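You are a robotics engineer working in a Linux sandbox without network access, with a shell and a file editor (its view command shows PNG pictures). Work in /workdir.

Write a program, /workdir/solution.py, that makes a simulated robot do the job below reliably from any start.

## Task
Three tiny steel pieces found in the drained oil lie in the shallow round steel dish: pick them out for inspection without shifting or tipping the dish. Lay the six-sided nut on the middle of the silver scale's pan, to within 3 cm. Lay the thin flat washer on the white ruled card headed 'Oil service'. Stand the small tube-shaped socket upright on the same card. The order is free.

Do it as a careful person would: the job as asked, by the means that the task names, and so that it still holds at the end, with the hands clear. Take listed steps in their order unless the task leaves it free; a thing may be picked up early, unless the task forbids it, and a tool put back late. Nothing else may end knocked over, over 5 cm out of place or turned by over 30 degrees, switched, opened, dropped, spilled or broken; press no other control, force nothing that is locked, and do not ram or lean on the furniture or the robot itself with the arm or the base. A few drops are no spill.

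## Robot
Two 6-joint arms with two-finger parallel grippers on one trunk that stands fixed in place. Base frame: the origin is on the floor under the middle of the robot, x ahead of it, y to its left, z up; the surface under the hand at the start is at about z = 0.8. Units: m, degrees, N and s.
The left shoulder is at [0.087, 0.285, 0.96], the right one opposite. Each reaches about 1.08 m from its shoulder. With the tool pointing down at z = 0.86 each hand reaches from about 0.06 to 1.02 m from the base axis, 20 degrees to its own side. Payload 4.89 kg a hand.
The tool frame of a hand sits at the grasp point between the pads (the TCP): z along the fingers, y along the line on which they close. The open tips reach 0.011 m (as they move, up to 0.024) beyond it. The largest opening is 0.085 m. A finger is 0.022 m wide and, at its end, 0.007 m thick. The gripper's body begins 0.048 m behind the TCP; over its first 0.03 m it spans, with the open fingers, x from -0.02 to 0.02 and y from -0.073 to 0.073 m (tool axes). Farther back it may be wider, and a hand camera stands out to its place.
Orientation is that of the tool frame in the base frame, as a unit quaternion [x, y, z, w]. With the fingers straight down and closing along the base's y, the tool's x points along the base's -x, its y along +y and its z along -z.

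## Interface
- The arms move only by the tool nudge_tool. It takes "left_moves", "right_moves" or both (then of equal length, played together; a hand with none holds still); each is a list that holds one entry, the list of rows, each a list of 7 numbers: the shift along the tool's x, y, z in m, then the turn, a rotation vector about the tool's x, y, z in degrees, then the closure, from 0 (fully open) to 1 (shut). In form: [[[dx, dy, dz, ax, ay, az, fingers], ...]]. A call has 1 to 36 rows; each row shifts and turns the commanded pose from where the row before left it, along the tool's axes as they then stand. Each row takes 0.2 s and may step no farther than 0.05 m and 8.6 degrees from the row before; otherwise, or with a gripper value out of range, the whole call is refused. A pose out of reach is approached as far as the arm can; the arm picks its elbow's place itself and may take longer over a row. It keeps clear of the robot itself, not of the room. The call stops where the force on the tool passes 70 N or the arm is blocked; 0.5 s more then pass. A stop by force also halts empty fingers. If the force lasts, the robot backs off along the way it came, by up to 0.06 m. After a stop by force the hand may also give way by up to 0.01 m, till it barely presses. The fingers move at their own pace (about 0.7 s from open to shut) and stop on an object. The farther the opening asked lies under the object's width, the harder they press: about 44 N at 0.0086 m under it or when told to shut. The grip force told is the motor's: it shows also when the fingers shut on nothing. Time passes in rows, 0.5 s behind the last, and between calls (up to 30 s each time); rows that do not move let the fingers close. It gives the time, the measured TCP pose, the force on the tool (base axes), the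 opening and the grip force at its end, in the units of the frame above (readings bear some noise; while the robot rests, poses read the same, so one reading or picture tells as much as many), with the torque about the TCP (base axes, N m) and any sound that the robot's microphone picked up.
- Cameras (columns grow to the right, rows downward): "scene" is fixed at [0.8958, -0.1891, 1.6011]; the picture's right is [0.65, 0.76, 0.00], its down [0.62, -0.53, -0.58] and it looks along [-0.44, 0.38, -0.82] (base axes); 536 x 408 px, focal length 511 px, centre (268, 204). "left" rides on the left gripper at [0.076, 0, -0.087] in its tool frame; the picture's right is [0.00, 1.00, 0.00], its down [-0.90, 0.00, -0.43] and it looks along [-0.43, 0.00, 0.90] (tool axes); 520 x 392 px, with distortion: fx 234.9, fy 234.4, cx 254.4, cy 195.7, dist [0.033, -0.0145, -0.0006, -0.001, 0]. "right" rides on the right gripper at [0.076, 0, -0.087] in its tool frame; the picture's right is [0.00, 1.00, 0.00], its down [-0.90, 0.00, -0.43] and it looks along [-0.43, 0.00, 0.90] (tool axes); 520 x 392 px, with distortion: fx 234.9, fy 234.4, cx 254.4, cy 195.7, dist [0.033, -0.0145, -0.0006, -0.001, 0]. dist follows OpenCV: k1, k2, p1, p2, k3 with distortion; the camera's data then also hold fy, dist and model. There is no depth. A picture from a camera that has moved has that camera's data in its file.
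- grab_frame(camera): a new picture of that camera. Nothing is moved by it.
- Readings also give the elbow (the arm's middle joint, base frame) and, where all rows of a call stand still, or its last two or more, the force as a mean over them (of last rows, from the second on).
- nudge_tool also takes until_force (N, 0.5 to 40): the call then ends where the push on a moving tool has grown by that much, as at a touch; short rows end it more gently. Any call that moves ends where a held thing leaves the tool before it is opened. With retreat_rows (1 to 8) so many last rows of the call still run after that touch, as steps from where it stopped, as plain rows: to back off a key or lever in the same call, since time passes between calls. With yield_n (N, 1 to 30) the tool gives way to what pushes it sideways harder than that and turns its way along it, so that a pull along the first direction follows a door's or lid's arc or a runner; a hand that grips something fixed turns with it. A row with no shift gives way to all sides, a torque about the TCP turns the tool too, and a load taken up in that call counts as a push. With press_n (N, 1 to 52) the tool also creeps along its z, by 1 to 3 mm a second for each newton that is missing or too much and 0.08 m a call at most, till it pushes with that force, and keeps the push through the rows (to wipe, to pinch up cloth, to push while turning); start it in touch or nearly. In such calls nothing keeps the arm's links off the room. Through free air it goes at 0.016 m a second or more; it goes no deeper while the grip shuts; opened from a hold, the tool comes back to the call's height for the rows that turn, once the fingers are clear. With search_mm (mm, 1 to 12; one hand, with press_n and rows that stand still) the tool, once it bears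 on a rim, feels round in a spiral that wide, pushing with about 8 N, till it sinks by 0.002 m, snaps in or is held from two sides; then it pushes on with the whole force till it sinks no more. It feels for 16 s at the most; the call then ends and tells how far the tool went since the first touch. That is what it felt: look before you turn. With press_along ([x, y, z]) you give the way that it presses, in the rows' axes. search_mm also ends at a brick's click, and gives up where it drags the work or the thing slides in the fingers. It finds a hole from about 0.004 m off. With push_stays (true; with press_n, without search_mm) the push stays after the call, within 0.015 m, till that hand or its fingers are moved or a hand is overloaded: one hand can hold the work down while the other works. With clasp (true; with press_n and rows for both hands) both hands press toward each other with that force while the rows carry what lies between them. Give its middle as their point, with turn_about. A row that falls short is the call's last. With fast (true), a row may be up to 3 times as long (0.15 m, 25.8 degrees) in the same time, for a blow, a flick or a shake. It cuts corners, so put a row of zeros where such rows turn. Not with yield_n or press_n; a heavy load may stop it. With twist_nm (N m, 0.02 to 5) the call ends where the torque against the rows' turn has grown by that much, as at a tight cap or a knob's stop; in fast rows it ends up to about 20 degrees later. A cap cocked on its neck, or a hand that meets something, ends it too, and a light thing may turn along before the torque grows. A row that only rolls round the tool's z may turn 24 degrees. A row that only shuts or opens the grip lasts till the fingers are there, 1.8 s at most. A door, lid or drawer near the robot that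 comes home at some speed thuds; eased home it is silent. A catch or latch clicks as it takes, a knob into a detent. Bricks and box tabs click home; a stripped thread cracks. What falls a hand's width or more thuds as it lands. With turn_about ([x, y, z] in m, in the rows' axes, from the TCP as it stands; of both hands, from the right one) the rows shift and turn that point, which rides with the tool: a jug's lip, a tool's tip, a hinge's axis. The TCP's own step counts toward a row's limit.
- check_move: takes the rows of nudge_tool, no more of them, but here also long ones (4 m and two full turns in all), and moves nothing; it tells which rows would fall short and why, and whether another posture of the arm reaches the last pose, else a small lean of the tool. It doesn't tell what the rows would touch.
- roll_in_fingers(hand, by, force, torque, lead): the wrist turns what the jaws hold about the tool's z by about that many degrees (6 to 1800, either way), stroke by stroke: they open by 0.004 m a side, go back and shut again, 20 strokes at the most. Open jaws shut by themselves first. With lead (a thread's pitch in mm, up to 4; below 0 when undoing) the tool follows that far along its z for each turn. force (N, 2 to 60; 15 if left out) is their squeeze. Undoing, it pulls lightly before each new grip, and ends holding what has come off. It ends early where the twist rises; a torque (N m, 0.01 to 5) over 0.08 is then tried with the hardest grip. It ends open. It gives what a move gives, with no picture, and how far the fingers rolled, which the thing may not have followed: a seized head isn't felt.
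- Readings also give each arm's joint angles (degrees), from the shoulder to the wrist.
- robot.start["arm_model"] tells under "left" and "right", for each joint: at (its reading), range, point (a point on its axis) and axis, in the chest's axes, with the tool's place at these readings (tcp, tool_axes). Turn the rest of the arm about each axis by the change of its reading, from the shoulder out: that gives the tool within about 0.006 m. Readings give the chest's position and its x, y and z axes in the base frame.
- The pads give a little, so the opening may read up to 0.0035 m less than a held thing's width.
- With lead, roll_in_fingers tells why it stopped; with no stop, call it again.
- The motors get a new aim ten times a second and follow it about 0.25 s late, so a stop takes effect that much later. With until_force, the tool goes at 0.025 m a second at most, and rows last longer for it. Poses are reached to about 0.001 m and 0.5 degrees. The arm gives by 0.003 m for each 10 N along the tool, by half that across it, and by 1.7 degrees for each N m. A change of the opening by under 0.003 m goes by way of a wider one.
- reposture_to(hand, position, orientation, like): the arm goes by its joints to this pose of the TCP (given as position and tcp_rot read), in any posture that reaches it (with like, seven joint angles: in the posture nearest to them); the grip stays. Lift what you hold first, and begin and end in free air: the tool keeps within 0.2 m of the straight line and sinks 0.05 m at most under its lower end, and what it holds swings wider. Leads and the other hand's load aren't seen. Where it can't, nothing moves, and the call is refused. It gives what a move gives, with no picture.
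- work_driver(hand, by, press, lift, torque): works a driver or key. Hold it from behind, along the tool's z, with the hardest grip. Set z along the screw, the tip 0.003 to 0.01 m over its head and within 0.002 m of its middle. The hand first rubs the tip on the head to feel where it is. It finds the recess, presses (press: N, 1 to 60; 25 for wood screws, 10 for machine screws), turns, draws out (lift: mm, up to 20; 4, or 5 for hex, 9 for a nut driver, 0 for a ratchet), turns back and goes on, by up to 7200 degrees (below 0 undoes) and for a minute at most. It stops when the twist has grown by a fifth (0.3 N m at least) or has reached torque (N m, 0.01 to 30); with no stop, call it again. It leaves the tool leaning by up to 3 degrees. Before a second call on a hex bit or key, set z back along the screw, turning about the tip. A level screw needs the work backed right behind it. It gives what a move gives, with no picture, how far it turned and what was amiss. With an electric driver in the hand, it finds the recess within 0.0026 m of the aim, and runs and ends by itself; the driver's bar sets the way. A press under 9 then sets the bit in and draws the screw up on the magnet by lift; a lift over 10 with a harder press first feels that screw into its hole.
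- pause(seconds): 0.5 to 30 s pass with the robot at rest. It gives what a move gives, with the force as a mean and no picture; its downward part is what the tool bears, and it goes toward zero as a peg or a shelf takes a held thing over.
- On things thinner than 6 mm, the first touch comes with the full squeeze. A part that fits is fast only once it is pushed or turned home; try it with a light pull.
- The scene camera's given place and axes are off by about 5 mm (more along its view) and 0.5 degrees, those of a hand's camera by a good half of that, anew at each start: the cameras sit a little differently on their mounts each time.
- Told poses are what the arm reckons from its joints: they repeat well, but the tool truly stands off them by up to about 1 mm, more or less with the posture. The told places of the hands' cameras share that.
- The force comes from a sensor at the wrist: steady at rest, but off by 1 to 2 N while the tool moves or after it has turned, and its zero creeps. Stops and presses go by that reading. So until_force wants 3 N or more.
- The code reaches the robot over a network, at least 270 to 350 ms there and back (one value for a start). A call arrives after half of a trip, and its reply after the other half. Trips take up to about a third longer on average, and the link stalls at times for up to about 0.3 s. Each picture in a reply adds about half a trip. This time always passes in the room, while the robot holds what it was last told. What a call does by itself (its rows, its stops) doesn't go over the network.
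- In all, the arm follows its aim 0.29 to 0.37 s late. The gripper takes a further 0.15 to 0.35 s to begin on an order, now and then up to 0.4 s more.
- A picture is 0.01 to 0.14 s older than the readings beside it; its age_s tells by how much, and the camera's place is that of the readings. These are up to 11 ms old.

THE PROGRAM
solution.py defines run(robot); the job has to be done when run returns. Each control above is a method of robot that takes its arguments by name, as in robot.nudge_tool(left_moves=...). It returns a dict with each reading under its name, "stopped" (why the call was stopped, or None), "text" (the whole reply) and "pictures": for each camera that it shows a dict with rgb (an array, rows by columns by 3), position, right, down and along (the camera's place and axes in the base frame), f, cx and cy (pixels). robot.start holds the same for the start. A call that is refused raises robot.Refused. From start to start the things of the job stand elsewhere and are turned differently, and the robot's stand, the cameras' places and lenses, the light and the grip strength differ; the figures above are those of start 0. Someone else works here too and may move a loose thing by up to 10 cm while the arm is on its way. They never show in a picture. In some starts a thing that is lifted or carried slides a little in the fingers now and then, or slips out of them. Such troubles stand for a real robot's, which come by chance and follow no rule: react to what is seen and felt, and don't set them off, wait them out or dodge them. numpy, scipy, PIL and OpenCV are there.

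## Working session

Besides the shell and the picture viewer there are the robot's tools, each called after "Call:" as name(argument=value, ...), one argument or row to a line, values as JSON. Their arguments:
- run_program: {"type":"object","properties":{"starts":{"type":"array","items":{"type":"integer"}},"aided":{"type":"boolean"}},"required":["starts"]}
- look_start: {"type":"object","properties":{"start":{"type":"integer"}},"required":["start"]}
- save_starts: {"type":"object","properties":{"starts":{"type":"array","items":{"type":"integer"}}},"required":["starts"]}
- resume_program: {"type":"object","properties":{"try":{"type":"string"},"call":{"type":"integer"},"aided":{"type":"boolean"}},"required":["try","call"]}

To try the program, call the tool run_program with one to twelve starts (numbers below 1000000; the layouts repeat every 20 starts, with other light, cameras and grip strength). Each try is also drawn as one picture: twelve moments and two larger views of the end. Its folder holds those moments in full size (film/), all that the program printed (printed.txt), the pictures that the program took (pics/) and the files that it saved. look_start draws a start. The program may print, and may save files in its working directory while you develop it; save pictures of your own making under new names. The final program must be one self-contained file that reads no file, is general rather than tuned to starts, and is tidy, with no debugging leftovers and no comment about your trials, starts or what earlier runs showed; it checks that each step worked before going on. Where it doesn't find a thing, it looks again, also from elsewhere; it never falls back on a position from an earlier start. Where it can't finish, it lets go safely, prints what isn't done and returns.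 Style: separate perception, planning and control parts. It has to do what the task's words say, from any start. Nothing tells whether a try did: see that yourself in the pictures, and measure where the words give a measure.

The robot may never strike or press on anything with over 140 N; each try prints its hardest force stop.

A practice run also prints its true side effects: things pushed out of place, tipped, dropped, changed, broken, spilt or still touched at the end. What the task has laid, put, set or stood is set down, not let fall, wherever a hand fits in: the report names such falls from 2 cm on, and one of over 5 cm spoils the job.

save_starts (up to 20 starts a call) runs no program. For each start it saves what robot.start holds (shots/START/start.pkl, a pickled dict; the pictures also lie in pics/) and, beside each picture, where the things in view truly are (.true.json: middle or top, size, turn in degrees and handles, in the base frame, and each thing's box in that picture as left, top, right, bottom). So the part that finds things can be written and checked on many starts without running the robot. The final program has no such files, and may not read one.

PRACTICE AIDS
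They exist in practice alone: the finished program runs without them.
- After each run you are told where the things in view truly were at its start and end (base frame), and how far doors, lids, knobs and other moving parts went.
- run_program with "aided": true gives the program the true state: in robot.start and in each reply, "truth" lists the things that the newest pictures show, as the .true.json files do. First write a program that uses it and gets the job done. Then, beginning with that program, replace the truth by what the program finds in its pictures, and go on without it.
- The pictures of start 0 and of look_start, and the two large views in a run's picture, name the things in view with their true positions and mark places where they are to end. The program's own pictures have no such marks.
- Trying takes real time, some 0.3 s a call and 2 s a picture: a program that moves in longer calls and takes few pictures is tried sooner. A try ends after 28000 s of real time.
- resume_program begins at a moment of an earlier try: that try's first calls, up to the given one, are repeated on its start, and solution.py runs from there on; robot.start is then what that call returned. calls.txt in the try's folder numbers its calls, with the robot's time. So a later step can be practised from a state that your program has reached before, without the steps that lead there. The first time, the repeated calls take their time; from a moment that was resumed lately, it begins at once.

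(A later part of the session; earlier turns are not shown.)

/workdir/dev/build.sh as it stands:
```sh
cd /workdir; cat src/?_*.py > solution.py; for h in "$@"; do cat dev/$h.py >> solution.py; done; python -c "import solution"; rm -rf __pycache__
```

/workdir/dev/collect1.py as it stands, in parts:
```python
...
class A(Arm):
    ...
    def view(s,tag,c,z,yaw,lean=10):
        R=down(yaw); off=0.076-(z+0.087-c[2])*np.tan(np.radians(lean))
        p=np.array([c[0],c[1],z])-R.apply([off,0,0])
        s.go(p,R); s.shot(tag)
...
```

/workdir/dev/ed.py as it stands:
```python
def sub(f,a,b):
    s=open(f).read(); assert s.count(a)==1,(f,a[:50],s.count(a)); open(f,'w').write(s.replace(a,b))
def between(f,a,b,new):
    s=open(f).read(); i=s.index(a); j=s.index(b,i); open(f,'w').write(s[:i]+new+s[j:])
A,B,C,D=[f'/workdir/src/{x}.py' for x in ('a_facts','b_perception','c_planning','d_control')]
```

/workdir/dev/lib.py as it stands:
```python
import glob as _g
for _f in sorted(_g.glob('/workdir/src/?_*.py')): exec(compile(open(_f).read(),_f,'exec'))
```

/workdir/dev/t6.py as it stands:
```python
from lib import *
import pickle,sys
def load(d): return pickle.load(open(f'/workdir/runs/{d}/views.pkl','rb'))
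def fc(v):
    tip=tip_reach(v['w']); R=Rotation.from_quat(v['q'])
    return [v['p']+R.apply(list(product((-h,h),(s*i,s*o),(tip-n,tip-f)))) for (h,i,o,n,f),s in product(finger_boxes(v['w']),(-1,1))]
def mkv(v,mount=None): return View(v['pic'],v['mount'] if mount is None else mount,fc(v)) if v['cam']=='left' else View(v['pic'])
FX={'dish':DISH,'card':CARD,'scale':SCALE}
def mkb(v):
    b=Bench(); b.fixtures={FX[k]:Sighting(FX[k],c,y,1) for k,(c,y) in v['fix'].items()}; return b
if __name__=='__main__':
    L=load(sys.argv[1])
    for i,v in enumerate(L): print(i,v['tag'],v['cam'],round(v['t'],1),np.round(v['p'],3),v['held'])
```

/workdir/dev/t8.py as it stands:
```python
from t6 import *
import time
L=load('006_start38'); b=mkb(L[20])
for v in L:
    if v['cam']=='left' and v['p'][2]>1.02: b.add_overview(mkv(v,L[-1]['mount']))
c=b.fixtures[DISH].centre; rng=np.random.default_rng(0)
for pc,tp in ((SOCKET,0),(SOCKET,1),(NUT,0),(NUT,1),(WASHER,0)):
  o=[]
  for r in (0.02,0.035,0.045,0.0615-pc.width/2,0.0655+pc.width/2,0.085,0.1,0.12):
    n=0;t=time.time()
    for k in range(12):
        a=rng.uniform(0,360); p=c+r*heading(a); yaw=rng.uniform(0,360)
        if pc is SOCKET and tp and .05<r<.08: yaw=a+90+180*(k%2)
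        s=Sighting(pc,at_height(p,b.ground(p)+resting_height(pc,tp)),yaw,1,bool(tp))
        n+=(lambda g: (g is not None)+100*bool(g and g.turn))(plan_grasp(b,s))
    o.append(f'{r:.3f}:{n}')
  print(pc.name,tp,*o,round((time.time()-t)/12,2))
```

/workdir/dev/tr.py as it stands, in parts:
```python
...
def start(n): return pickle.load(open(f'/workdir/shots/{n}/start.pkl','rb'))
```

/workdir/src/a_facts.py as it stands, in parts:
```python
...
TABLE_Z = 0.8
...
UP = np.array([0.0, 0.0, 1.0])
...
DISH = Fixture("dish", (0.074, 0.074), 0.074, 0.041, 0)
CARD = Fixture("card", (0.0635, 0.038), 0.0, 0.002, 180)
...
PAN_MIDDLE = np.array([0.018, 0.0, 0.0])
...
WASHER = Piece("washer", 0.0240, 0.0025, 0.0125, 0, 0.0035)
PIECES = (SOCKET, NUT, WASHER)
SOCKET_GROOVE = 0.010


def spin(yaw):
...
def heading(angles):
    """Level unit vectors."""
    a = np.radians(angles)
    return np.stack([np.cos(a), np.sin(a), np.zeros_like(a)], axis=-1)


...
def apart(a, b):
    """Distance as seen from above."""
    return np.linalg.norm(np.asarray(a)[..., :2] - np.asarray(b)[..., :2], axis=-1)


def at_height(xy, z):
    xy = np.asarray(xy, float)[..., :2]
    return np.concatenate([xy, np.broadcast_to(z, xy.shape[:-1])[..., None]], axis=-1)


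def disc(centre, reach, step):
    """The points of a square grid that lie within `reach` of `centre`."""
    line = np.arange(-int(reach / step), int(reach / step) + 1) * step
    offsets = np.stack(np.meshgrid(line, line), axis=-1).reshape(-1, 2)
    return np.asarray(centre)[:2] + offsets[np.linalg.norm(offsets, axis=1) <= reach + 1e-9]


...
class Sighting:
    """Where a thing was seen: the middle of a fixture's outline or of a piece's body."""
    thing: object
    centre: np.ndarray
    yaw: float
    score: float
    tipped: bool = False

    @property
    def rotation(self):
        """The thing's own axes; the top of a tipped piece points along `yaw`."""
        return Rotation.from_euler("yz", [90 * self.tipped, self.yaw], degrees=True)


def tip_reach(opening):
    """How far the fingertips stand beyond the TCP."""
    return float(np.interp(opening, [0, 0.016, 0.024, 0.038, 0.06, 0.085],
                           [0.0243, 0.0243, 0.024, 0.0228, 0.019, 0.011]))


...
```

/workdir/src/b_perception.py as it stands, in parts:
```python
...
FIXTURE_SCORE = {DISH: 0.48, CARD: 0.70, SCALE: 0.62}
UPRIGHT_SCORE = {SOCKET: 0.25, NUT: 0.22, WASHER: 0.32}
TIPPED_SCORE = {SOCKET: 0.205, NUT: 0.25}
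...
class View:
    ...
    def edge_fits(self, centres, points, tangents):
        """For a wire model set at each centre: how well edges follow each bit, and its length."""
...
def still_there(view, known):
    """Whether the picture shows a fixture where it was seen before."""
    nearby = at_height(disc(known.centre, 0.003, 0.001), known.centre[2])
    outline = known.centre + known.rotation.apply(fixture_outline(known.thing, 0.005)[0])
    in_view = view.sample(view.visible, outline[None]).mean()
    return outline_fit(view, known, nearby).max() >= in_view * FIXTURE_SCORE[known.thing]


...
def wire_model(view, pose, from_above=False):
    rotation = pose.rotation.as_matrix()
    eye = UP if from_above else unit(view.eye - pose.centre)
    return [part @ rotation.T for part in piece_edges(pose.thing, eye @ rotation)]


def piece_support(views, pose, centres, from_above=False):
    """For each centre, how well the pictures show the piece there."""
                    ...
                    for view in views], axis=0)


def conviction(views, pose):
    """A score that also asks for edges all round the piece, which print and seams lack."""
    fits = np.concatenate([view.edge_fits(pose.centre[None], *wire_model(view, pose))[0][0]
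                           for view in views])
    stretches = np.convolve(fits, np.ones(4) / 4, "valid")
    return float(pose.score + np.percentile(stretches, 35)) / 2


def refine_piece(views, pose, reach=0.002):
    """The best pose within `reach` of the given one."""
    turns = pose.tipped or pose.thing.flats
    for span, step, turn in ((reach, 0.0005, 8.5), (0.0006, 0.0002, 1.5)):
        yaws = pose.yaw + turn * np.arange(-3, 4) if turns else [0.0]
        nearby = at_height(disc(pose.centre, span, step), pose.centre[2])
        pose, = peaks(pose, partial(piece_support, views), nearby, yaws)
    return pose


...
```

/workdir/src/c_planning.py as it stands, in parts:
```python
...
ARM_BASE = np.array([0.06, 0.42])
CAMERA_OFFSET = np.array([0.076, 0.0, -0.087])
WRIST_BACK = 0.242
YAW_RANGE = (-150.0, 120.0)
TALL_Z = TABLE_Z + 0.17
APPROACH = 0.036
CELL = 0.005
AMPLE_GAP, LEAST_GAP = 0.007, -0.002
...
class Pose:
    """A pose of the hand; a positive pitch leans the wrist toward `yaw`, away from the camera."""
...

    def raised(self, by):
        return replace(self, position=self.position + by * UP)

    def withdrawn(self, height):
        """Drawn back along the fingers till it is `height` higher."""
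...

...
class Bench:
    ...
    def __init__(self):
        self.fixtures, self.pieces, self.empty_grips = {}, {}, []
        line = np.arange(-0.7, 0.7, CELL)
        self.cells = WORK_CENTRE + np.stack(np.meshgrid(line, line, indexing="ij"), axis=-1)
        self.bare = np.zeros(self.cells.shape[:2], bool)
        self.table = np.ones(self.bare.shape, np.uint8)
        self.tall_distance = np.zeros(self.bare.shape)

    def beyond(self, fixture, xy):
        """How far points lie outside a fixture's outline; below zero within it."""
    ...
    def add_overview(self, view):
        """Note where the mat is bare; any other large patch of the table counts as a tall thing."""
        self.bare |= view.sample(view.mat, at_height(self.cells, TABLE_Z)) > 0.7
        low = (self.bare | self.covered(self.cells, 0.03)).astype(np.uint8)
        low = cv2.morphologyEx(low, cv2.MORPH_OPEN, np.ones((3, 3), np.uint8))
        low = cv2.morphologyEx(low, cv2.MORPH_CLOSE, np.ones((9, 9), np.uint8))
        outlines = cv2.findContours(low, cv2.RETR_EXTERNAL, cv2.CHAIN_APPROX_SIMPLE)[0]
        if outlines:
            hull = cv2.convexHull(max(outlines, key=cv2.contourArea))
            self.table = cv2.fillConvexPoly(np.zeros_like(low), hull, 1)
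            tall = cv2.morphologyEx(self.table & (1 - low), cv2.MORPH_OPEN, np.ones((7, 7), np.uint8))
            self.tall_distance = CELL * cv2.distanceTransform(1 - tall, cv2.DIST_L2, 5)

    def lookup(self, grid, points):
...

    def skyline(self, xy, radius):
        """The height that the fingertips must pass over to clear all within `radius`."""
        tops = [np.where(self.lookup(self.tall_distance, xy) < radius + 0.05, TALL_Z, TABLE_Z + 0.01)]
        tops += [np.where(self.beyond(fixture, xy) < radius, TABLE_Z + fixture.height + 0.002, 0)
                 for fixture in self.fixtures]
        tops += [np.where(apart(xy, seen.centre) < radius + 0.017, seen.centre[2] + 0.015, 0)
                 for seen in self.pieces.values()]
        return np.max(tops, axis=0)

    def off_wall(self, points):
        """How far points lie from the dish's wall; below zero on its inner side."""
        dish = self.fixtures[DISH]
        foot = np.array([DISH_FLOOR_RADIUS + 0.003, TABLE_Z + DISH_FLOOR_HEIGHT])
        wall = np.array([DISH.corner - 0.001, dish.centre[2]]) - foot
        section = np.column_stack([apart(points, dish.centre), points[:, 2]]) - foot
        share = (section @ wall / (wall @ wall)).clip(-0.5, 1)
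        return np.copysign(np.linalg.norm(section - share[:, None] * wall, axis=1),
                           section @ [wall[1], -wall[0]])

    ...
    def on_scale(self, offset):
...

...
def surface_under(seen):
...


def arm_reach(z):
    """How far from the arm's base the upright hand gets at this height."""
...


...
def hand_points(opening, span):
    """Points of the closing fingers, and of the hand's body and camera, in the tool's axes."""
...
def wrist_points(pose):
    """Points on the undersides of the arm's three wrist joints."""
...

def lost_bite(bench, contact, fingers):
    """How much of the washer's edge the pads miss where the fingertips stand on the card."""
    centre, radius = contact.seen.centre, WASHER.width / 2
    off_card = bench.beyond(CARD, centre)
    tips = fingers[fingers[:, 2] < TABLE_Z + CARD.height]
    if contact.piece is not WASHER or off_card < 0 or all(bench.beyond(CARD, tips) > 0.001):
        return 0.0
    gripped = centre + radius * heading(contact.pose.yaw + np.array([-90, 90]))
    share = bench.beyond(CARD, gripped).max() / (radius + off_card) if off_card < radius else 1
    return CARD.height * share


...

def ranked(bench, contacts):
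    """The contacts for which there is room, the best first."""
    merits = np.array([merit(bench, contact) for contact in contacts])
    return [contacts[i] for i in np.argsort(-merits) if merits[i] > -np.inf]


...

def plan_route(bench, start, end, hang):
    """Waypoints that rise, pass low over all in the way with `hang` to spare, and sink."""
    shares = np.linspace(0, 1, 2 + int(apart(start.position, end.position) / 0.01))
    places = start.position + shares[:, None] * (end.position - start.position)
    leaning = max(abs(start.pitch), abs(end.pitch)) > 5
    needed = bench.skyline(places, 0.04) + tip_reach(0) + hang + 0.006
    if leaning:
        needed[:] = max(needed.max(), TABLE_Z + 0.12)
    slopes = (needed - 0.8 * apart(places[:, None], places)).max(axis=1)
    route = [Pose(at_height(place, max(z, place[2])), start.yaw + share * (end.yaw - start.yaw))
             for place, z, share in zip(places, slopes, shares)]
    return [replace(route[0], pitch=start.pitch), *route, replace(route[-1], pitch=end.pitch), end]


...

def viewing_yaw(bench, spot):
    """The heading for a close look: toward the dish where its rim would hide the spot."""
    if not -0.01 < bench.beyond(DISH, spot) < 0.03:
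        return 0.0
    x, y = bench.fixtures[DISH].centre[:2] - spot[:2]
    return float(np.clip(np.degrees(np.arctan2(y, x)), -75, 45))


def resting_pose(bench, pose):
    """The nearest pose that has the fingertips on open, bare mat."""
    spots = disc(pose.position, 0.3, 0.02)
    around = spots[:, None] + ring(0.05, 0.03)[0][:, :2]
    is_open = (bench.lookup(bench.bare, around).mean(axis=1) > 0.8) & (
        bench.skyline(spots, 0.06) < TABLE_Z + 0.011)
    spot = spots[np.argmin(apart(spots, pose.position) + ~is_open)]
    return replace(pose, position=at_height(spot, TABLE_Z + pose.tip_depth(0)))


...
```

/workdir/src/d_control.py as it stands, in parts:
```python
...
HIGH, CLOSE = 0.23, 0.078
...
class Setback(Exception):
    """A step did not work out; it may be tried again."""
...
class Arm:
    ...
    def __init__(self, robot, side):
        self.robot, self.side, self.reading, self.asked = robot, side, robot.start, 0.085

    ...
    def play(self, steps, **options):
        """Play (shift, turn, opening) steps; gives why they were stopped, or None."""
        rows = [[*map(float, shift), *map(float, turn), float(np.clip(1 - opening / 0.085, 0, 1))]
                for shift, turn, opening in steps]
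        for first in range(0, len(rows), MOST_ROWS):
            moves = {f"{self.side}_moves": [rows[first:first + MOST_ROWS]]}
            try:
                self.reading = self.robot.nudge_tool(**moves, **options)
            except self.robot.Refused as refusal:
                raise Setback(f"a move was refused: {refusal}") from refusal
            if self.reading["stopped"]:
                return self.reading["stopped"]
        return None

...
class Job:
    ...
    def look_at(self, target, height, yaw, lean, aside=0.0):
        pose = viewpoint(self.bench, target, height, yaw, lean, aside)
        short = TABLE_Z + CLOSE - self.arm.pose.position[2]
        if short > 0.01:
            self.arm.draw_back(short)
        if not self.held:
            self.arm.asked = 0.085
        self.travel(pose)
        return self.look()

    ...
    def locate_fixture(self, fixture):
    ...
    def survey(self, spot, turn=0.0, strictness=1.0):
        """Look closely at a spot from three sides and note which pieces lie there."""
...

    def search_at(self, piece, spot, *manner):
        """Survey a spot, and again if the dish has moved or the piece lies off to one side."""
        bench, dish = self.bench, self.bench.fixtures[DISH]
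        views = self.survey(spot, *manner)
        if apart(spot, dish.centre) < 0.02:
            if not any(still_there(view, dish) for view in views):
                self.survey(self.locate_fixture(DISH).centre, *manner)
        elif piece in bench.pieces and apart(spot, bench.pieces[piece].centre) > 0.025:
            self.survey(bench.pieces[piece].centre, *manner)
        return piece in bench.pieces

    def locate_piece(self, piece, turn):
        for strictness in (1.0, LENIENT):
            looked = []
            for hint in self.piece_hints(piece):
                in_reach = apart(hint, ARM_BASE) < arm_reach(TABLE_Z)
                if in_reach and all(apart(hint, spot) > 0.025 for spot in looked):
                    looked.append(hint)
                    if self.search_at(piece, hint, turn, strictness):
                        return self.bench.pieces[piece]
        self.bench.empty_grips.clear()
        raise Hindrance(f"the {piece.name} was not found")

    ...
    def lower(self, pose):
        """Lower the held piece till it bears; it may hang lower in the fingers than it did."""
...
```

```bash
cd /workdir && python - <<'EOF'
import sys; sys.path.insert(0,'dev')
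from ed import *
sub(B,'WASHER: 0.32}','WASHER: 0.35}')
between(B,'def conviction','def refine_piece','''def conviction(views, pose):
    """A score that also asks for edges all round the piece, which print and seams lack.

    The flat washer can vanish in glare, so its poorest view is left out.
    """
    centre = pose.centre[None]
    if pose.thing is WASHER:
        views = sorted(views, key=lambda view: piece_support([view], pose, centre)[0])[1:]
    fits = np.hstack([view.edge_fits(centre, *wire_model(view, pose))[0][0] for view in views])
    stretches = np.convolve(fits, np.ones(4) / 4, "valid")
    return float(piece_support(views, pose, centre)[0] + np.percentile(stretches, 35)) / 2


''')
sub(C,'TALL_Z = TABLE_Z + 0.17\n','TALL_Z, TALL_OVERHANG = TABLE_Z + 0.17, 0.045\nHAND_RADIUS = 0.075\n')
sub(C,'''        self.tall_distance = np.zeros(self.bare.shape)
''','''        self.tall_distance = np.zeros(self.bare.shape)
        self.left_edge = np.inf
''')
sub(C,'''            self.table = cv2.fillConvexPoly(np.zeros_like(low), hull, 1)
''','''            self.table = cv2.fillConvexPoly(np.zeros_like(low), hull, 1)
            self.left_edge = self.cells[self.table > 0][:, 1].max() + CELL
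''')
sub(C,'''        tops = [np.where(self.lookup(self.tall_distance, xy) < radius + 0.05, TALL_Z, TABLE_Z + 0.01)]
''','''        near_tall = self.lookup(self.tall_distance, xy) < HAND_RADIUS + TALL_OVERHANG
        tops = [np.where(near_tall, TALL_Z, TABLE_Z + 0.01)]
''')
sub(C,'''    def off_wall(self, points):''','''    def off_tall(self, points):
        """How far each point lies from the foot of a tall thing that it does not pass over."""
        return np.where(points[:, 2] < TALL_Z, self.lookup(self.tall_distance, points), np.inf)

    def off_wall(self, points):''')
between(C,'def lost_bite','def ranked','''def past_edge(bench, pose):
    """How far the wrist stands out over the table's left edge, where a wall may be."""
    return wrist_points(pose)[:, 1].max() - bench.left_edge


def card_edge_penalty(bench, contact, fingers):
    """Fingertips that stand on the card's edge may tip it, and miss a washer that lies lower."""
    centre, radius = contact.seen.centre, WASHER.width / 2
    off_card = bench.beyond(CARD, centre)
    tips = fingers[fingers[:, 2] < TABLE_Z + CARD.height]
    if contact.piece is not WASHER or off_card < 0 or all(bench.beyond(CARD, tips) > 0.001):
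        return 0.0
    gripped = centre + radius * heading(contact.pose.yaw + np.array([-90, 90]))
    missed = bench.beyond(CARD, gripped).max() / (radius + off_card) if off_card < radius else 1
    return 0.006 + 0.03 * missed


def merit(bench, contact):
    """How good a contact is, chiefly by the room round the hand; -inf if there is none."""
    pose, before = contact.pose, contact.pose.withdrawn(APPROACH)
    fingers, body = map(pose.carry, hand_points(contact.opening, contact.span))
    wrist = np.vstack([wrist_points(pose), wrist_points(before)])
    points = np.vstack([fingers, body, wrist])
    off_tall = bench.off_tall(points)
    stretch = apart(before.carry(-WRIST_BACK * UP), ARM_BASE)
    if (wrist[:, 1].max() > bench.left_edge or off_tall.min() == 0
            or apart(wrist, ARM_BASE).min() < 0.1 or stretch > arm_reach(TABLE_Z + 0.12)):
        return -np.inf
    gap = min(bench.gap(points, contact.seen), wrist[:, 2].min() - TABLE_Z - 0.06,
              body[:, 2].min() - surface_under(contact.seen) - 0.005)
    if gap < LEAST_GAP:
        return -np.inf
    off_table = 1 - bench.lookup(bench.table, wrist).mean() if pose.pitch else 0.0
    return (min(gap, AMPLE_GAP) + 1.5 * min(gap, 0) + min(off_tall.min() - TALL_OVERHANG, 0)
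            - contact.penalty - 0.005 * off_table - card_edge_penalty(bench, contact, fingers))


''')
sub(C,'''    def raised(self, by):''','''    def carry(self, points):
        """Where points given in the tool's axes are."""
        return self.position + self.rotation.apply(points)

    def raised(self, by):''')
between(C,'def plan_route','def viewing_yaw','''def upright_place(bench, pose):
    """The nearest place where a leaning hand may be set upright."""
    over = past_edge(bench, replace(pose, pitch=0.0)) if pose.leans else 0.0
    return pose.position - [0.0, 1.3 * max(over, 0.0), 0.0]


def plan_route(bench, start, end, hang):
    """Waypoints that rise, pass upright over all in the way with `hang` to spare, and sink."""
    first, last = upright_place(bench, start), upright_place(bench, end)
    count = 2 + int(apart(first, last) / 0.01)
    places, yaws = np.linspace(first, last, count), np.linspace(start.yaw, end.yaw, count)
    needed = bench.skyline(places, 0.04) + tip_reach(0) + hang + 0.006
    if start.leans or end.leans:
        needed[:] = max(needed.max(), TABLE_Z + 0.12)
    heights = np.maximum((needed - 0.8 * apart(places[:, None], places)).max(axis=1), places[:, 2])
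    route = [Pose(place, yaw) for place, yaw in zip(at_height(places, heights), yaws)]
    return [replace(start, position=at_height(start.position, heights[0])),
            replace(route[0], pitch=start.pitch), *route, replace(route[-1], pitch=end.pitch),
            replace(end, position=at_height(end.position, heights[-1])), end]


def viewpoint(bench, target, height, yaw, lean, aside=0.0):
    """A free, upright pose from which the camera sees `target` about `lean` off the vertical."""
    hand = np.vstack(hand_points(WIDE_OPEN, WIDE_OPEN))
    for z, leeway in ((TABLE_Z + height, 0.06), (max(TABLE_Z + height, TALL_Z + 0.03), 0.5)):
        back = (z - CAMERA_OFFSET[2] - TABLE_Z) * np.tan(np.radians(lean)) - CAMERA_OFFSET[0]
        wanted = at_height(target, z) - back * heading(yaw) + aside * heading(yaw + 90)
        places = at_height(disc(wanted, leeway, 0.01), z)
        places = places[apart(places, ARM_BASE) <= arm_reach(z)]
        for place in places[np.argsort(apart(places, wanted))]:
            pose = Pose(place, yaw)
            if past_edge(bench, pose) <= 0 and all(bench.off_tall(pose.carry(hand)) > TALL_OVERHANG):
                return pose
    return None


''')
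sub(C,'''    def carry(self, points):''','''    @property
    def leans(self):
        return abs(self.pitch) > 5

    def carry(self, points):''')
between(C,'    is_open = (bench','    spot = spots[np.argmin','''    is_open = ((bench.lookup(bench.bare, around).mean(axis=1) > 0.8)
               & (bench.skyline(spots, 0.06) < TABLE_Z + 0.011)
               & (spots[:, 1] - pose.position[1] + past_edge(bench, pose) <= 0))
''')
sub(A,'SOCKET_GROOVE = 0.010\n','SOCKET_GROOVE = 0.010\nWIDE_OPEN = 0.085\n')
sub(D,'robot, side, robot.start, 0.085','robot, side, robot.start, WIDE_OPEN')
sub(D,'1 - opening / 0.085','1 - opening / WIDE_OPEN')
sub(D,'self.arm.asked = 0.085','self.arm.asked = WIDE_OPEN')
sub(D,'''        short = TABLE_Z + CLOSE - self.arm.pose.position[2]
        if short > 0.01:''','''        if pose is None:
            raise Setback("there is no free place to look from")
        short = TABLE_Z + CLOSE - self.arm.pose.position[2]
        if short > 0.01:''')
between(D,'    def search_at','    def locate_piece','''    def search_at(self, piece, spot, *manner):
        """Survey a spot, and again if the ground there is in doubt or the piece lies to one side."""
        bench, dish = self.bench, self.bench.fixtures[DISH]
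        views = self.survey(spot, *manner)
        if apart(spot, dish.centre) < 0.02:
            if not any(still_there(view, dish) for view in views):
                self.survey(self.locate_fixture(DISH).centre, *manner)
        elif piece in bench.pieces:
            centre = bench.pieces[piece].centre
            at_card_edge = abs(bench.beyond(CARD, centre)) < 0.025
            if at_card_edge:
                self.locate_fixture(CARD)
            if at_card_edge or apart(spot, centre) > 0.025:
                self.survey(centre, *manner)
        return piece in bench.pieces

''')
EOF
sh dev/build.sh; cd dev; cat > t18.py <<'EOF'
from t6 import *
import glob,os,time
for d in sorted(glob.glob('/workdir/runs/012_*')+glob.glob('/workdir/runs/006_*')):
    L=load(os.path.basename(d)); b=mkb(L[12]); E=[]
    for v in L:
        if v['cam']=='left' and v['p'][2]>1.02: b.add_overview(mkv(v)); E.append(round(float(b.left_edge),3))
    o=[]
    for spot in (b.on_scale(PAN_MIDDLE),b.fixtures[CARD].centre,b.fixtures[DISH].centre):
        for y,l in ((-55,13),(0,18),(55,13)):
            p=viewpoint(b,spot,CLOSE,y,l); w=spot+(0.076-0.165*np.tan(np.radians(l)))*heading(y)
            o.append(f"{1e3*apart(p.position,w):.0f}{'H' if p.position[2]>.9 else ''}{'S' if b.skyline(p.position[None],.04)[0]>.9 else ''}")
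    print(d[-3:],E,' '.join(o))
EOF
python t18.py; python t8.py
```

```text
t31 [0.545, 0.545, 0.545, 0.545, 0.545, 0.55, 0.55] 0 0 0 0 0 0 0 0 0
t32 [0.6, 0.6, 0.6, 0.6, 0.6, 0.6] 0 0 0 0 0 0 0 0 0
t38 [0.545, 0.55, 0.55, 0.55, 0.55, 0.55, 0.555, 0.555, 0.555] 0 0 0 0 0 0 0 0 0
t39 [0.545, 0.545, 0.55, 0.55, 0.55, 0.55] 0 0 0 0 0 0 0 0 0
rt0 [0.56, 0.56, 0.56, 0.56, 0.56] 0 0 0 0 0 0 0 0 0
t13 [0.545, 0.545, 0.545, 0.55, 0.55] 0 0 0 0 0 0 0 0 0
t14 [0.605, 0.605, 0.605, 0.605, 0.605] 0 0 0 0 0 0 0 0 0
t15 [0.605, 0.605, 0.605, 0.605, 0.605] 0 0 0S 0 0 0 0 0 0
t16 [0.6, 0.6, 0.6, 0.6, 0.6, 0.6, 0.6] 0 0 0 0 0 0 0 0 0
t17 [0.54, 0.54, 0.545, 0.55, 0.55] 0 0 0 0 0 0 0 0 0
t21 [0.545, 0.545, 0.55, 0.55, 0.55, 0.55] 0 0 0 0 0 10 0 0 0
t22 [0.505, 0.545, 0.545, 0.545, 0.545, 0.545, 0.545, 0.55] 0 0 0 0 0 0 0 0 0
t24 [0.555, 0.555, 0.555, 0.555, 0.555] 0 0 0 0 0 0 0 0 0
t25 [0.55, 0.55, 0.55, 0.55, 0.55] 0 0 0 0 0 0 28 0S 10
t27 [0.595, 0.595, 0.595, 0.6, 0.6] 0 0 0 0 0 0 0 0 0
t28 [0.545, 0.545, 0.55, 0.55, 0.55] 0 0 0 0 0 0 0 0 0
socket 0 0.020:12 0.035:12 0.045:12 0.053:12 0.074:0 0.085:12 0.100:12 0.120:12 0.52
socket 1 0.020:1112 0.035:712 0.045:212 0.053:12 0.074:11 0.085:211 0.100:412 0.120:1012 0.07
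nut 0 0.020:12 0.035:12 0.045:12 0.053:12 0.074:0 0.085:12 0.100:12 0.120:12 0.45
nut 1 0.020:1212 0.035:812 0.045:512 0.053:104 0.074:0 0.085:109 0.100:812 0.120:612 0.07
washer 0 0.020:12 0.035:12 0.045:12 0.050:12 0.077:4 0.085:12 0.100:12 0.120:12 0.68
```

```bash
cd /workdir && wc -l src/*.py solution.py && cat src/a_facts.py src/b_perception.py
```

```text
   119 src/a_facts.py
   343 src/b_perception.py
   437 src/c_planning.py
   459 src/d_control.py
  1358 solution.py
  2716 total
"""Pick a nut, a washer and a socket out of a steel dish and lay them out for inspection.

The nut goes on the middle of the scale's pan; the washer and the upright socket go on the card.
Lengths are in metres, angles in degrees, and places in the robot's base frame.
"""
from dataclasses import dataclass, replace
from functools import cached_property, lru_cache, partial
from itertools import combinations, product

import cv2
import numpy as np
from scipy.optimize import least_squares
from scipy.spatial.transform import Rotation

# ======================================================================================
# The things and the hand
# ======================================================================================

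TABLE_Z = 0.8
WORK_CENTRE, WORK_REACH = np.array([0.62, 0.12]), 0.5
UP = np.array([0.0, 0.0, 1.0])


@dataclass(frozen=True)
class Fixture:
    """A large thing whose outline, `height` over the table, is a rounded rectangle."""
    name: str
    half_size: tuple
    corner: float
    height: float
    symmetry: float


@dataclass(frozen=True)
class Piece:
    """A small bored prism, round if it has no flats; the grip asks `squeeze` under its width."""
    name: str
    width: float
    height: float
    bore: float
    flats: int
    squeeze: float


DISH = Fixture("dish", (0.074, 0.074), 0.074, 0.041, 0)
CARD = Fixture("card", (0.0635, 0.038), 0.0, 0.002, 180)
SCALE = Fixture("scale", (0.110, 0.085), 0.020, 0.018, 180)
DISH_FLOOR_RADIUS, DISH_FLOOR_HEIGHT = 0.059, 0.014
PAN_MIDDLE = np.array([0.018, 0.0, 0.0])
TARE_BUTTON, TARE_RADIUS = np.array([-0.086, -0.055, 0.002]), 0.010

SOCKET = Piece("socket", 0.0166, 0.0280, 0.0084, 0, 0.0105)
NUT = Piece("nut", 0.0166, 0.0080, 0.0083, 6, 0.0076)
WASHER = Piece("washer", 0.0240, 0.0025, 0.0125, 0, 0.0035)
PIECES = (SOCKET, NUT, WASHER)
SOCKET_GROOVE = 0.010
WIDE_OPEN = 0.085


def spin(yaw):
    return Rotation.from_euler("z", yaw, degrees=True)


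def heading(angles):
    """Level unit vectors."""
    a = np.radians(angles)
    return np.stack([np.cos(a), np.sin(a), np.zeros_like(a)], axis=-1)


def unit(vector):
    return vector / np.linalg.norm(vector, axis=-1, keepdims=True)


def apart(a, b):
    """Distance as seen from above."""
    return np.linalg.norm(np.asarray(a)[..., :2] - np.asarray(b)[..., :2], axis=-1)


def at_height(xy, z):
    xy = np.asarray(xy, float)[..., :2]
    return np.concatenate([xy, np.broadcast_to(z, xy.shape[:-1])[..., None]], axis=-1)


def disc(centre, reach, step):
    """The points of a square grid that lie within `reach` of `centre`."""
    line = np.arange(-int(reach / step), int(reach / step) + 1) * step
    offsets = np.stack(np.meshgrid(line, line), axis=-1).reshape(-1, 2)
    return np.asarray(centre)[:2] + offsets[np.linalg.norm(offsets, axis=1) <= reach + 1e-9]


@dataclass(frozen=True, eq=False)
class Sighting:
    """Where a thing was seen: the middle of a fixture's outline or of a piece's body."""
    thing: object
    centre: np.ndarray
    yaw: float
    score: float
    tipped: bool = False

    @property
    def rotation(self):
        """The thing's own axes; the top of a tipped piece points along `yaw`."""
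        return Rotation.from_euler("yz", [90 * self.tipped, self.yaw], degrees=True)


def tip_reach(opening):
    """How far the fingertips stand beyond the TCP."""
    return float(np.interp(opening, [0, 0.016, 0.024, 0.038, 0.06, 0.085],
                           [0.0243, 0.0243, 0.024, 0.0228, 0.019, 0.011]))


def finger_boxes(opening):
    """One finger with its linkage: (half width, inner y, outer y, from, to behind the tip)."""
    face = opening / 2
    return [(0.011, face, face + 0.0075, 0.0, 0.018),
            (0.0135, face, face + 0.016, 0.018, 0.029),
            (0.0135, face, face + 0.023, 0.029, 0.038),
            (0.020, face, face + 0.033, 0.038, 0.058),
            (0.020, face, 0.073, 0.058, 0.085)]


# ======================================================================================
# Perception
# ======================================================================================

FIXTURE_SCORE = {DISH: 0.48, CARD: 0.70, SCALE: 0.62}
UPRIGHT_SCORE = {SOCKET: 0.25, NUT: 0.22, WASHER: 0.35}
TIPPED_SCORE = {SOCKET: 0.205, NUT: 0.25}
GLANCE_SCORE = 0.17


def blur(image, sigma):
    return cv2.GaussianBlur(image, (0, 0), sigma)


class View:
    """A picture freed of lens distortion, with its camera's geometry.

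    `mount` corrects the told camera pose by a shift and a turn (radians) in the camera's axes;
    `fingers` holds the corners of what hides part of the picture.
    """

    def __init__(self, picture, mount=np.zeros(6), fingers=()):
        self.lens = np.array([[picture["f"], 0, picture["cx"] - 0.5],
                              [0, picture.get("fy", picture["f"]), picture["cy"] - 0.5],
                              [0, 0, 1]])
        self.rgb = np.asarray(picture["rgb"], np.float32)
        if "dist" in picture:
            maps = cv2.initUndistortRectifyMap(self.lens, np.asarray(picture["dist"], float), None,
                                               self.lens, self.rgb.shape[1::-1], cv2.CV_32FC1)
            self.rgb = cv2.remap(self.rgb, *maps, cv2.INTER_CUBIC,
                                 borderMode=cv2.BORDER_REPLICATE).clip(0, 255)
        self.told_eye = np.asarray(picture["position"], float)
        self.told_axes = np.array([picture["right"], picture["down"], picture["along"]], float)
        self.fingers = fingers
        self.set_mount(mount)

    def set_mount(self, mount):
        self.eye = self.told_eye + mount[:3] @ self.told_axes
        self.matrix = self.lens @ Rotation.from_rotvec(mount[3:]).as_matrix().T @ self.told_axes

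    def project(self, points):
        scaled = ((points - self.eye) @ self.matrix.T).astype(np.float32)
        return scaled[..., :2] / np.maximum(scaled[..., 2:], 1e-3)

    def on_plane(self, pixels, z):
        rays = np.column_stack([pixels, np.ones(len(pixels))]) @ np.linalg.inv(self.matrix).T
        return self.eye + rays * (z - self.eye[2]) / rays[:, 2:]

    def sample(self, image, points, outside=0.0):
        """The image's values at a two-dimensional array of points in the room."""
        return cv2.remap(image, self.project(points), None, cv2.INTER_LINEAR, borderValue=outside)

    @cached_property
    def visible(self):
        hidden = np.zeros(self.rgb.shape[:2], np.uint8)
        for corners in self.fingers:
            cv2.fillConvexPoly(hidden, cv2.convexHull(self.project(corners).astype(np.int32)), 1)
        return 1 - cv2.dilate(hidden, np.ones((5, 5), np.uint8)).astype(np.float32)

    @cached_property
    def mat(self):
        """1 on the blue mat, 0 on anything else and a half where the fingers hide it."""
        red, _, blue = cv2.split(blur(self.rgb, 1.0))
        blueness = (blue - red) / (blue + red + 6)
        levels = (blueness[self.visible > 0].clip(-0.1, 0.5) * 400 + 40).astype(np.uint8)
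        split = (cv2.threshold(levels, 0, 1, cv2.THRESH_OTSU)[0] - 40) / 400
        return ((blueness - split) / 0.14).clip(-0.5, 0.5) * self.visible + 0.5

    @cached_property
    def edges(self):
        """Sharp edges as vectors at twice their gradient's angle, of length up to 1."""
        grey = np.sqrt(self.rgb.mean(axis=2) + 12) * 22
        detail = blur(grey, 0.7) - blur(grey, 2.5)
        gx, gy = (cv2.Scharr(detail, cv2.CV_32F, *order) / 32 for order in ((1, 0), (0, 1)))
        energy = blur(gx * gx + gy * gy, 0.7)
        floor = 0.5 * blur(energy, 3.0) + 2 * float(np.median(energy)) + 0.1
        doubled = blur(np.dstack([gx * gx - gy * gy, 2 * gx * gy]), 0.7)
        return doubled * (self.visible / (energy + floor))[..., None]

    def edge_fits(self, centres, points, tangents):
        """For a wire model set at each centre: how well edges follow each bit, and its length."""
        matrix = self.matrix.T
        scaled = (((centres - self.eye) @ matrix).astype(np.float32)[:, None]
                  + (points @ matrix).astype(np.float32))
        pixels = scaled[..., :2] / np.maximum(scaled[..., 2:], 1e-3)
        along = (tangents @ matrix).astype(np.float32)
        du, dv = (along[:, i] - pixels[..., i] * along[:, 2] for i in (0, 1))
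        edges = cv2.remap(self.edges, pixels, None, cv2.INTER_LINEAR)
        squared = du * du + dv * dv + 1e-6
        return (edges[..., 0] * (dv * dv - du * du) - edges[..., 1] * 2 * du * dv) / squared, squared ** 0.5

    def edge_support(self, centres, points, tangents):
        fits, lengths = self.edge_fits(centres, points, tangents)
        return np.average(fits, axis=1, weights=lengths)


def ring(radius, spacing=0.0016, flats=0):
    """Points and outward normals round a circle, or round a polygon with that inner radius."""
    count = 6 * max(2, round(np.pi * radius / 3 / spacing))
    angles = (np.arange(count) + 0.5) * 360 / count
    facing = (angles // (360 / flats) + 0.5) * 360 / flats if flats else angles
    return heading(angles) * (radius / np.cos(np.radians(angles - facing)))[:, None], heading(facing)


@lru_cache(maxsize=None)
def fixture_outline(fixture, spacing):
    """Points and outward normals round a fixture, in its own axes."""
    if not fixture.symmetry:
        return ring(fixture.corner, spacing)
    points, normals = [], []
    for side in range(4):
        out, half = fixture.half_size[side % 2], fixture.half_size[1 - side % 2]
        half -= max(fixture.corner, 0.004)
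        for along in np.linspace(-half, half, round(2 * half / spacing) + 1):
            points.append(out * heading(90 * side) + along * heading(90 * side + 90))
            normals.append(heading(90 * side))
    return np.array(points), np.array(normals)


def piece_edges(piece, eye):
    """Points and tangents of the edges that show from the direction `eye`, in the piece's axes."""
    rim, normals = ring(piece.width / 2, flats=piece.flats)
    bore, bore_normals = ring(piece.bore / 2, spacing=0.0012)
    near_end = UP * np.copysign(piece.height / 2, eye[2])
    front = normals @ eye > 0.15
    end_shows = abs(eye[2]) > 0.35
    arcs = [(rim + near_end, normals, front | end_shows),
            (bore + near_end, bore_normals, np.full(len(bore), end_shows))]
    if piece is not WASHER:
        arcs.append((rim - near_end, normals, normals @ eye > 0.3))
    if piece is SOCKET:
        arcs.append((rim + UP * (SOCKET_GROOVE - piece.height / 2), normals, normals @ eye > 0.55))
    points = [p[shown] for p, _, shown in arcs]
    tangents = [np.cross(UP, n[shown]) for _, n, shown in arcs]
    if piece is NUT and end_shows:
        slots = heading(np.repeat(np.arange(30, 360, 60), 3))
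        points.append(near_end + slots * np.tile([0.0056, 0.0065, 0.0074], 6)[:, None])
        tangents.append(slots)
    if piece is not WASHER and front.any():
        sideways = rim @ np.cross(UP, eye)
        line = np.arange(0.001 - piece.height / 2, piece.height / 2, 0.0016)[:, None] * UP
        points += [rim[sideways.argmin()] + line, rim[sideways.argmax()] + line]
        tangents.append(np.tile(UP, (2 * len(line), 1)))
    return np.vstack(points), np.vstack(tangents)


def peaks(template, score, centres, yaws, count=1, spacing=0.0):
    """The best poses of a thing, at least `spacing` apart, among the given centres and yaws."""
    table = np.array([score(replace(template, yaw=yaw), centres) for yaw in yaws])
    best, found = table.max(axis=0), []
    while len(found) < count and best.max() > -np.inf:
        i = best.argmax()
        found.append(replace(template, centre=centres[i], score=float(best[i]),
                             yaw=float(yaws[table[:, i].argmax()])))
        best[apart(centres, centres[i]) <= spacing] = -np.inf
    return found


def outline_contrast(view, pose, centres, margin=0.009):
    """For each centre, how much more mat shows just outside a fixture's outline than within."""
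    points, normals = map(pose.rotation.apply, fixture_outline(pose.thing, 0.016))
    inner = np.vstack([points - margin * normals, 0.5 * points[::3]])
    return (view.sample(view.mat, centres[:, None] + points + margin * normals, 0.5).mean(axis=1)
            - view.sample(view.mat, centres[:, None] + inner, 0.5).mean(axis=1))


def outline_fit(view, pose, centres):
    points, normals = map(pose.rotation.apply, fixture_outline(pose.thing, 0.005))
    return (0.3 * outline_contrast(view, pose, centres)
            + 0.9 * view.edge_support(centres, points, np.cross(UP, normals)))


def find_fixture(fixture, view, near=WORK_CENTRE, reach=WORK_REACH, strictness=1.0):
    """Find a fixture by its outline against the mat; None if nothing fits it."""
    z = TABLE_Z + fixture.height

    def polish(pose):
        for span, step, turn in ((0.008, 0.001, 1.5), (0.0012, 0.0003, 0.3)):
            yaws = pose.yaw + turn * np.arange(-4, 5) if fixture.symmetry else [0.0]
            nearby = at_height(disc(pose.centre, span, step), z)
            pose, = peaks(pose, partial(outline_fit, view), nearby, yaws)
        return pose

    centres = at_height(disc(near, reach, 0.006), z)
    centres = centres[view.sample(view.mat, centres[:, None], 1.0)[:, 0] < 0.4]
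    if not len(centres):
        return None
    rough = peaks(Sighting(fixture, centres[0], 0.0, 0.0), partial(outline_contrast, view), centres,
                  np.arange(0, max(fixture.symmetry, 1), 7.5), count=4, spacing=0.04)
    best = max(map(polish, rough), key=lambda pose: pose.score)
    if best.score < strictness * FIXTURE_SCORE[fixture]:
        return None
    return facing_pan(best, view) if fixture is SCALE else best


def still_there(view, known):
    """Whether the picture shows a fixture where it was seen before."""
    nearby = at_height(disc(known.centre, 0.003, 0.001), known.centre[2])
    outline = known.centre + known.rotation.apply(fixture_outline(known.thing, 0.005)[0])
    in_view = view.sample(view.visible, outline[None]).mean()
    return outline_fit(view, known, nearby).max() >= in_view * FIXTURE_SCORE[known.thing]


def facing_pan(scale, view):
    """Of the scale's two possible headings, the one that puts the tare button where it shows."""
    points, normals = ring(TARE_RADIUS)

    def button_support(pose):
        button = pose.centre + pose.rotation.apply(TARE_BUTTON)
        centres = at_height(disc(button, 0.004, 0.001), button[2])
        return view.edge_support(centres, points, np.cross(UP, normals)).max()

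    return max(scale, replace(scale, yaw=scale.yaw + 180), key=button_support)


def card_border(view, card):
    """The pixels where the white card ends, one for each point of its outline."""
    points, normals = map(card.rotation.apply, fixture_outline(CARD, 0.004))
    steps = np.arange(-0.004, 0.004, 0.0001)
    lines = card.centre + points[:, None] + steps[:, None] * normals[:, None]
    fall = -np.gradient(view.sample(blur(view.rgb[..., 1], 0.7), lines), axis=1)
    weight = (fall - 0.5 * fall.max(axis=1, keepdims=True)).clip(1e-9)
    return view.project((lines * weight[..., None]).sum(axis=1) / weight.sum(axis=1)[:, None])


def calibrate(views, cards):
    """Find the hand camera's mount from several views of the card; also gives the misfit."""
    points, normals = fixture_outline(CARD, 0.004)
    first = cards[0]
    cards = [replace(card, yaw=first.yaw + (card.yaw - first.yaw + 90) % 180 - 90) for card in cards]
    borders = [card_border(view, card) for view, card in zip(views, cards)]
    noise, spread = 0.0002, np.array([0.004] * 3 + [0.007] * 3 + [0.0003])

    def misfit(values):
        mount, glow, (x, y, yaw) = values[:6], values[6], values[7:]
        errors = []
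        for view, border in zip(views, borders):
            view.set_mount(mount)
            seen = spin(-yaw).apply(view.on_plane(border, first.centre[2]) - [x, y, 0])
            errors.append((((seen - points) * normals).sum(axis=1) - glow) / noise)
        return np.concatenate([np.arcsinh(errors).ravel(), values[:7] / spread])

    start = np.concatenate([np.zeros(7), first.centre[:2], [first.yaw]])
    result = least_squares(misfit, start, x_scale="jac")
    by_view = np.abs(np.sinh(result.fun[:-7])).reshape(len(views), -1)
    return result.x[:6], noise * np.median(by_view, axis=1).max()


def resting_height(piece, tipped):
    return (piece.width if tipped else piece.height) / 2


def wire_model(view, pose, from_above=False):
    rotation = pose.rotation.as_matrix()
    eye = UP if from_above else unit(view.eye - pose.centre)
    return [part @ rotation.T for part in piece_edges(pose.thing, eye @ rotation)]


def piece_support(views, pose, centres, from_above=False):
    """For each centre, how well the pictures show the piece there."""
    return np.mean([view.edge_support(centres, *wire_model(view, pose, from_above))
                    for view in views], axis=0)


def conviction(views, pose):
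    """A score that also asks for edges all round the piece, which print and seams lack.

    The flat washer can vanish in glare, so its poorest view is left out.
    """
    centre = pose.centre[None]
    if pose.thing is WASHER:
        views = sorted(views, key=lambda view: piece_support([view], pose, centre)[0])[1:]
    fits = np.hstack([view.edge_fits(centre, *wire_model(view, pose))[0][0] for view in views])
    stretches = np.convolve(fits, np.ones(4) / 4, "valid")
    return float(piece_support(views, pose, centre)[0] + np.percentile(stretches, 35)) / 2


def refine_piece(views, pose, reach=0.002):
    """The best pose within `reach` of the given one."""
    turns = pose.tipped or pose.thing.flats
    for span, step, turn in ((reach, 0.0005, 8.5), (0.0006, 0.0002, 1.5)):
        yaws = pose.yaw + turn * np.arange(-3, 4) if turns else [0.0]
        nearby = at_height(disc(pose.centre, span, step), pose.centre[2])
        pose, = peaks(pose, partial(piece_support, views), nearby, yaws)
    return pose


def find_ends(views, pose):
    """Slide a lying socket along its length, either way round, till its ends and groove fit."""
    centres = pose.centre + np.arange(-0.012, 0.012, 0.0003)[:, None] * heading(pose.yaw)
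    best, = peaks(pose, partial(piece_support, views), centres, [pose.yaw, pose.yaw + 180])
    return refine_piece(views, best, 0.001)


def piece_candidates(views, piece, near, reach, ground):
    """Likely poses of a piece, upright or tipped, on the surface given by `ground(xy)`."""
    spots, found = disc(near, reach, 0.001), []
    for tipped in (False, True) if piece in TIPPED_SCORE else (False,):
        centres = at_height(spots, ground(spots) + resting_height(piece, tipped))
        yaws = np.arange(0, 180 if tipped else 60 if piece.flats else 1, 15.0)
        rough = peaks(Sighting(piece, centres[0], 0.0, 0.0, tipped),
                      partial(piece_support, views, from_above=True), centres, yaws,
                      count=6, spacing=0.005)
        found += [refine_piece(views, pose) for pose in rough]
    found = [find_ends(views, pose) if pose.tipped and piece is SOCKET else pose for pose in found]
    return [replace(pose, score=conviction(views, pose)) for pose in found]


def overlap(one, other):
    def spine(pose):
        half = max(pose.thing.height - pose.thing.width, 0) / 2
        return pose.centre + np.linspace(-half, half, 5)[:, None] * pose.rotation.apply(UP)

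    least = 0.35 * (one.thing.width + other.thing.width)
    return apart(spine(one)[:, None], spine(other)).min() < least


def best_arrangement(candidates, strictness):
    """At most one pose for each piece, such that together they explain the pictures best."""
    def evidence(pose):
        least = (TIPPED_SCORE if pose.tipped else UPRIGHT_SCORE)[pose.thing]
        return (pose.score - strictness * least) * (pose.thing.width + pose.thing.height)

    choices = [[None] + [pose for pose in candidates if pose.thing is piece and evidence(pose) > 0]
               for piece in PIECES]
    arrangements = [list(filter(None, choice)) for choice in product(*choices)]
    return max((poses for poses in arrangements
                if not any(overlap(*pair) for pair in combinations(poses, 2))),
               key=lambda poses: sum(map(evidence, poses)))


def specks(view, cluttered):
    """Places where something small lies alone on the mat, outside of `cluttered(xy)`."""
    line = np.arange(-WORK_REACH, WORK_REACH, 0.002)
    cells = WORK_CENTRE + np.stack(np.meshgrid(line, line), axis=-1)
    other = blur(1 - view.sample(view.mat, at_height(cells, TABLE_Z + 0.004), 1.0), 2.5)
    around = np.sort([np.roll(other, shift, axis=(0, 1)) for shift in
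                      np.rint(11 * heading(np.arange(0, 360, 22.5))[:, :2]).astype(int)], axis=0)
    strength = (other - around[-4]) * ~cluttered(cells)
    tops = (strength == cv2.dilate(strength, np.ones((25, 25), np.uint8))) & (strength > 0.25)
    return list(cells[tops][np.argsort(-strength[tops])])
```

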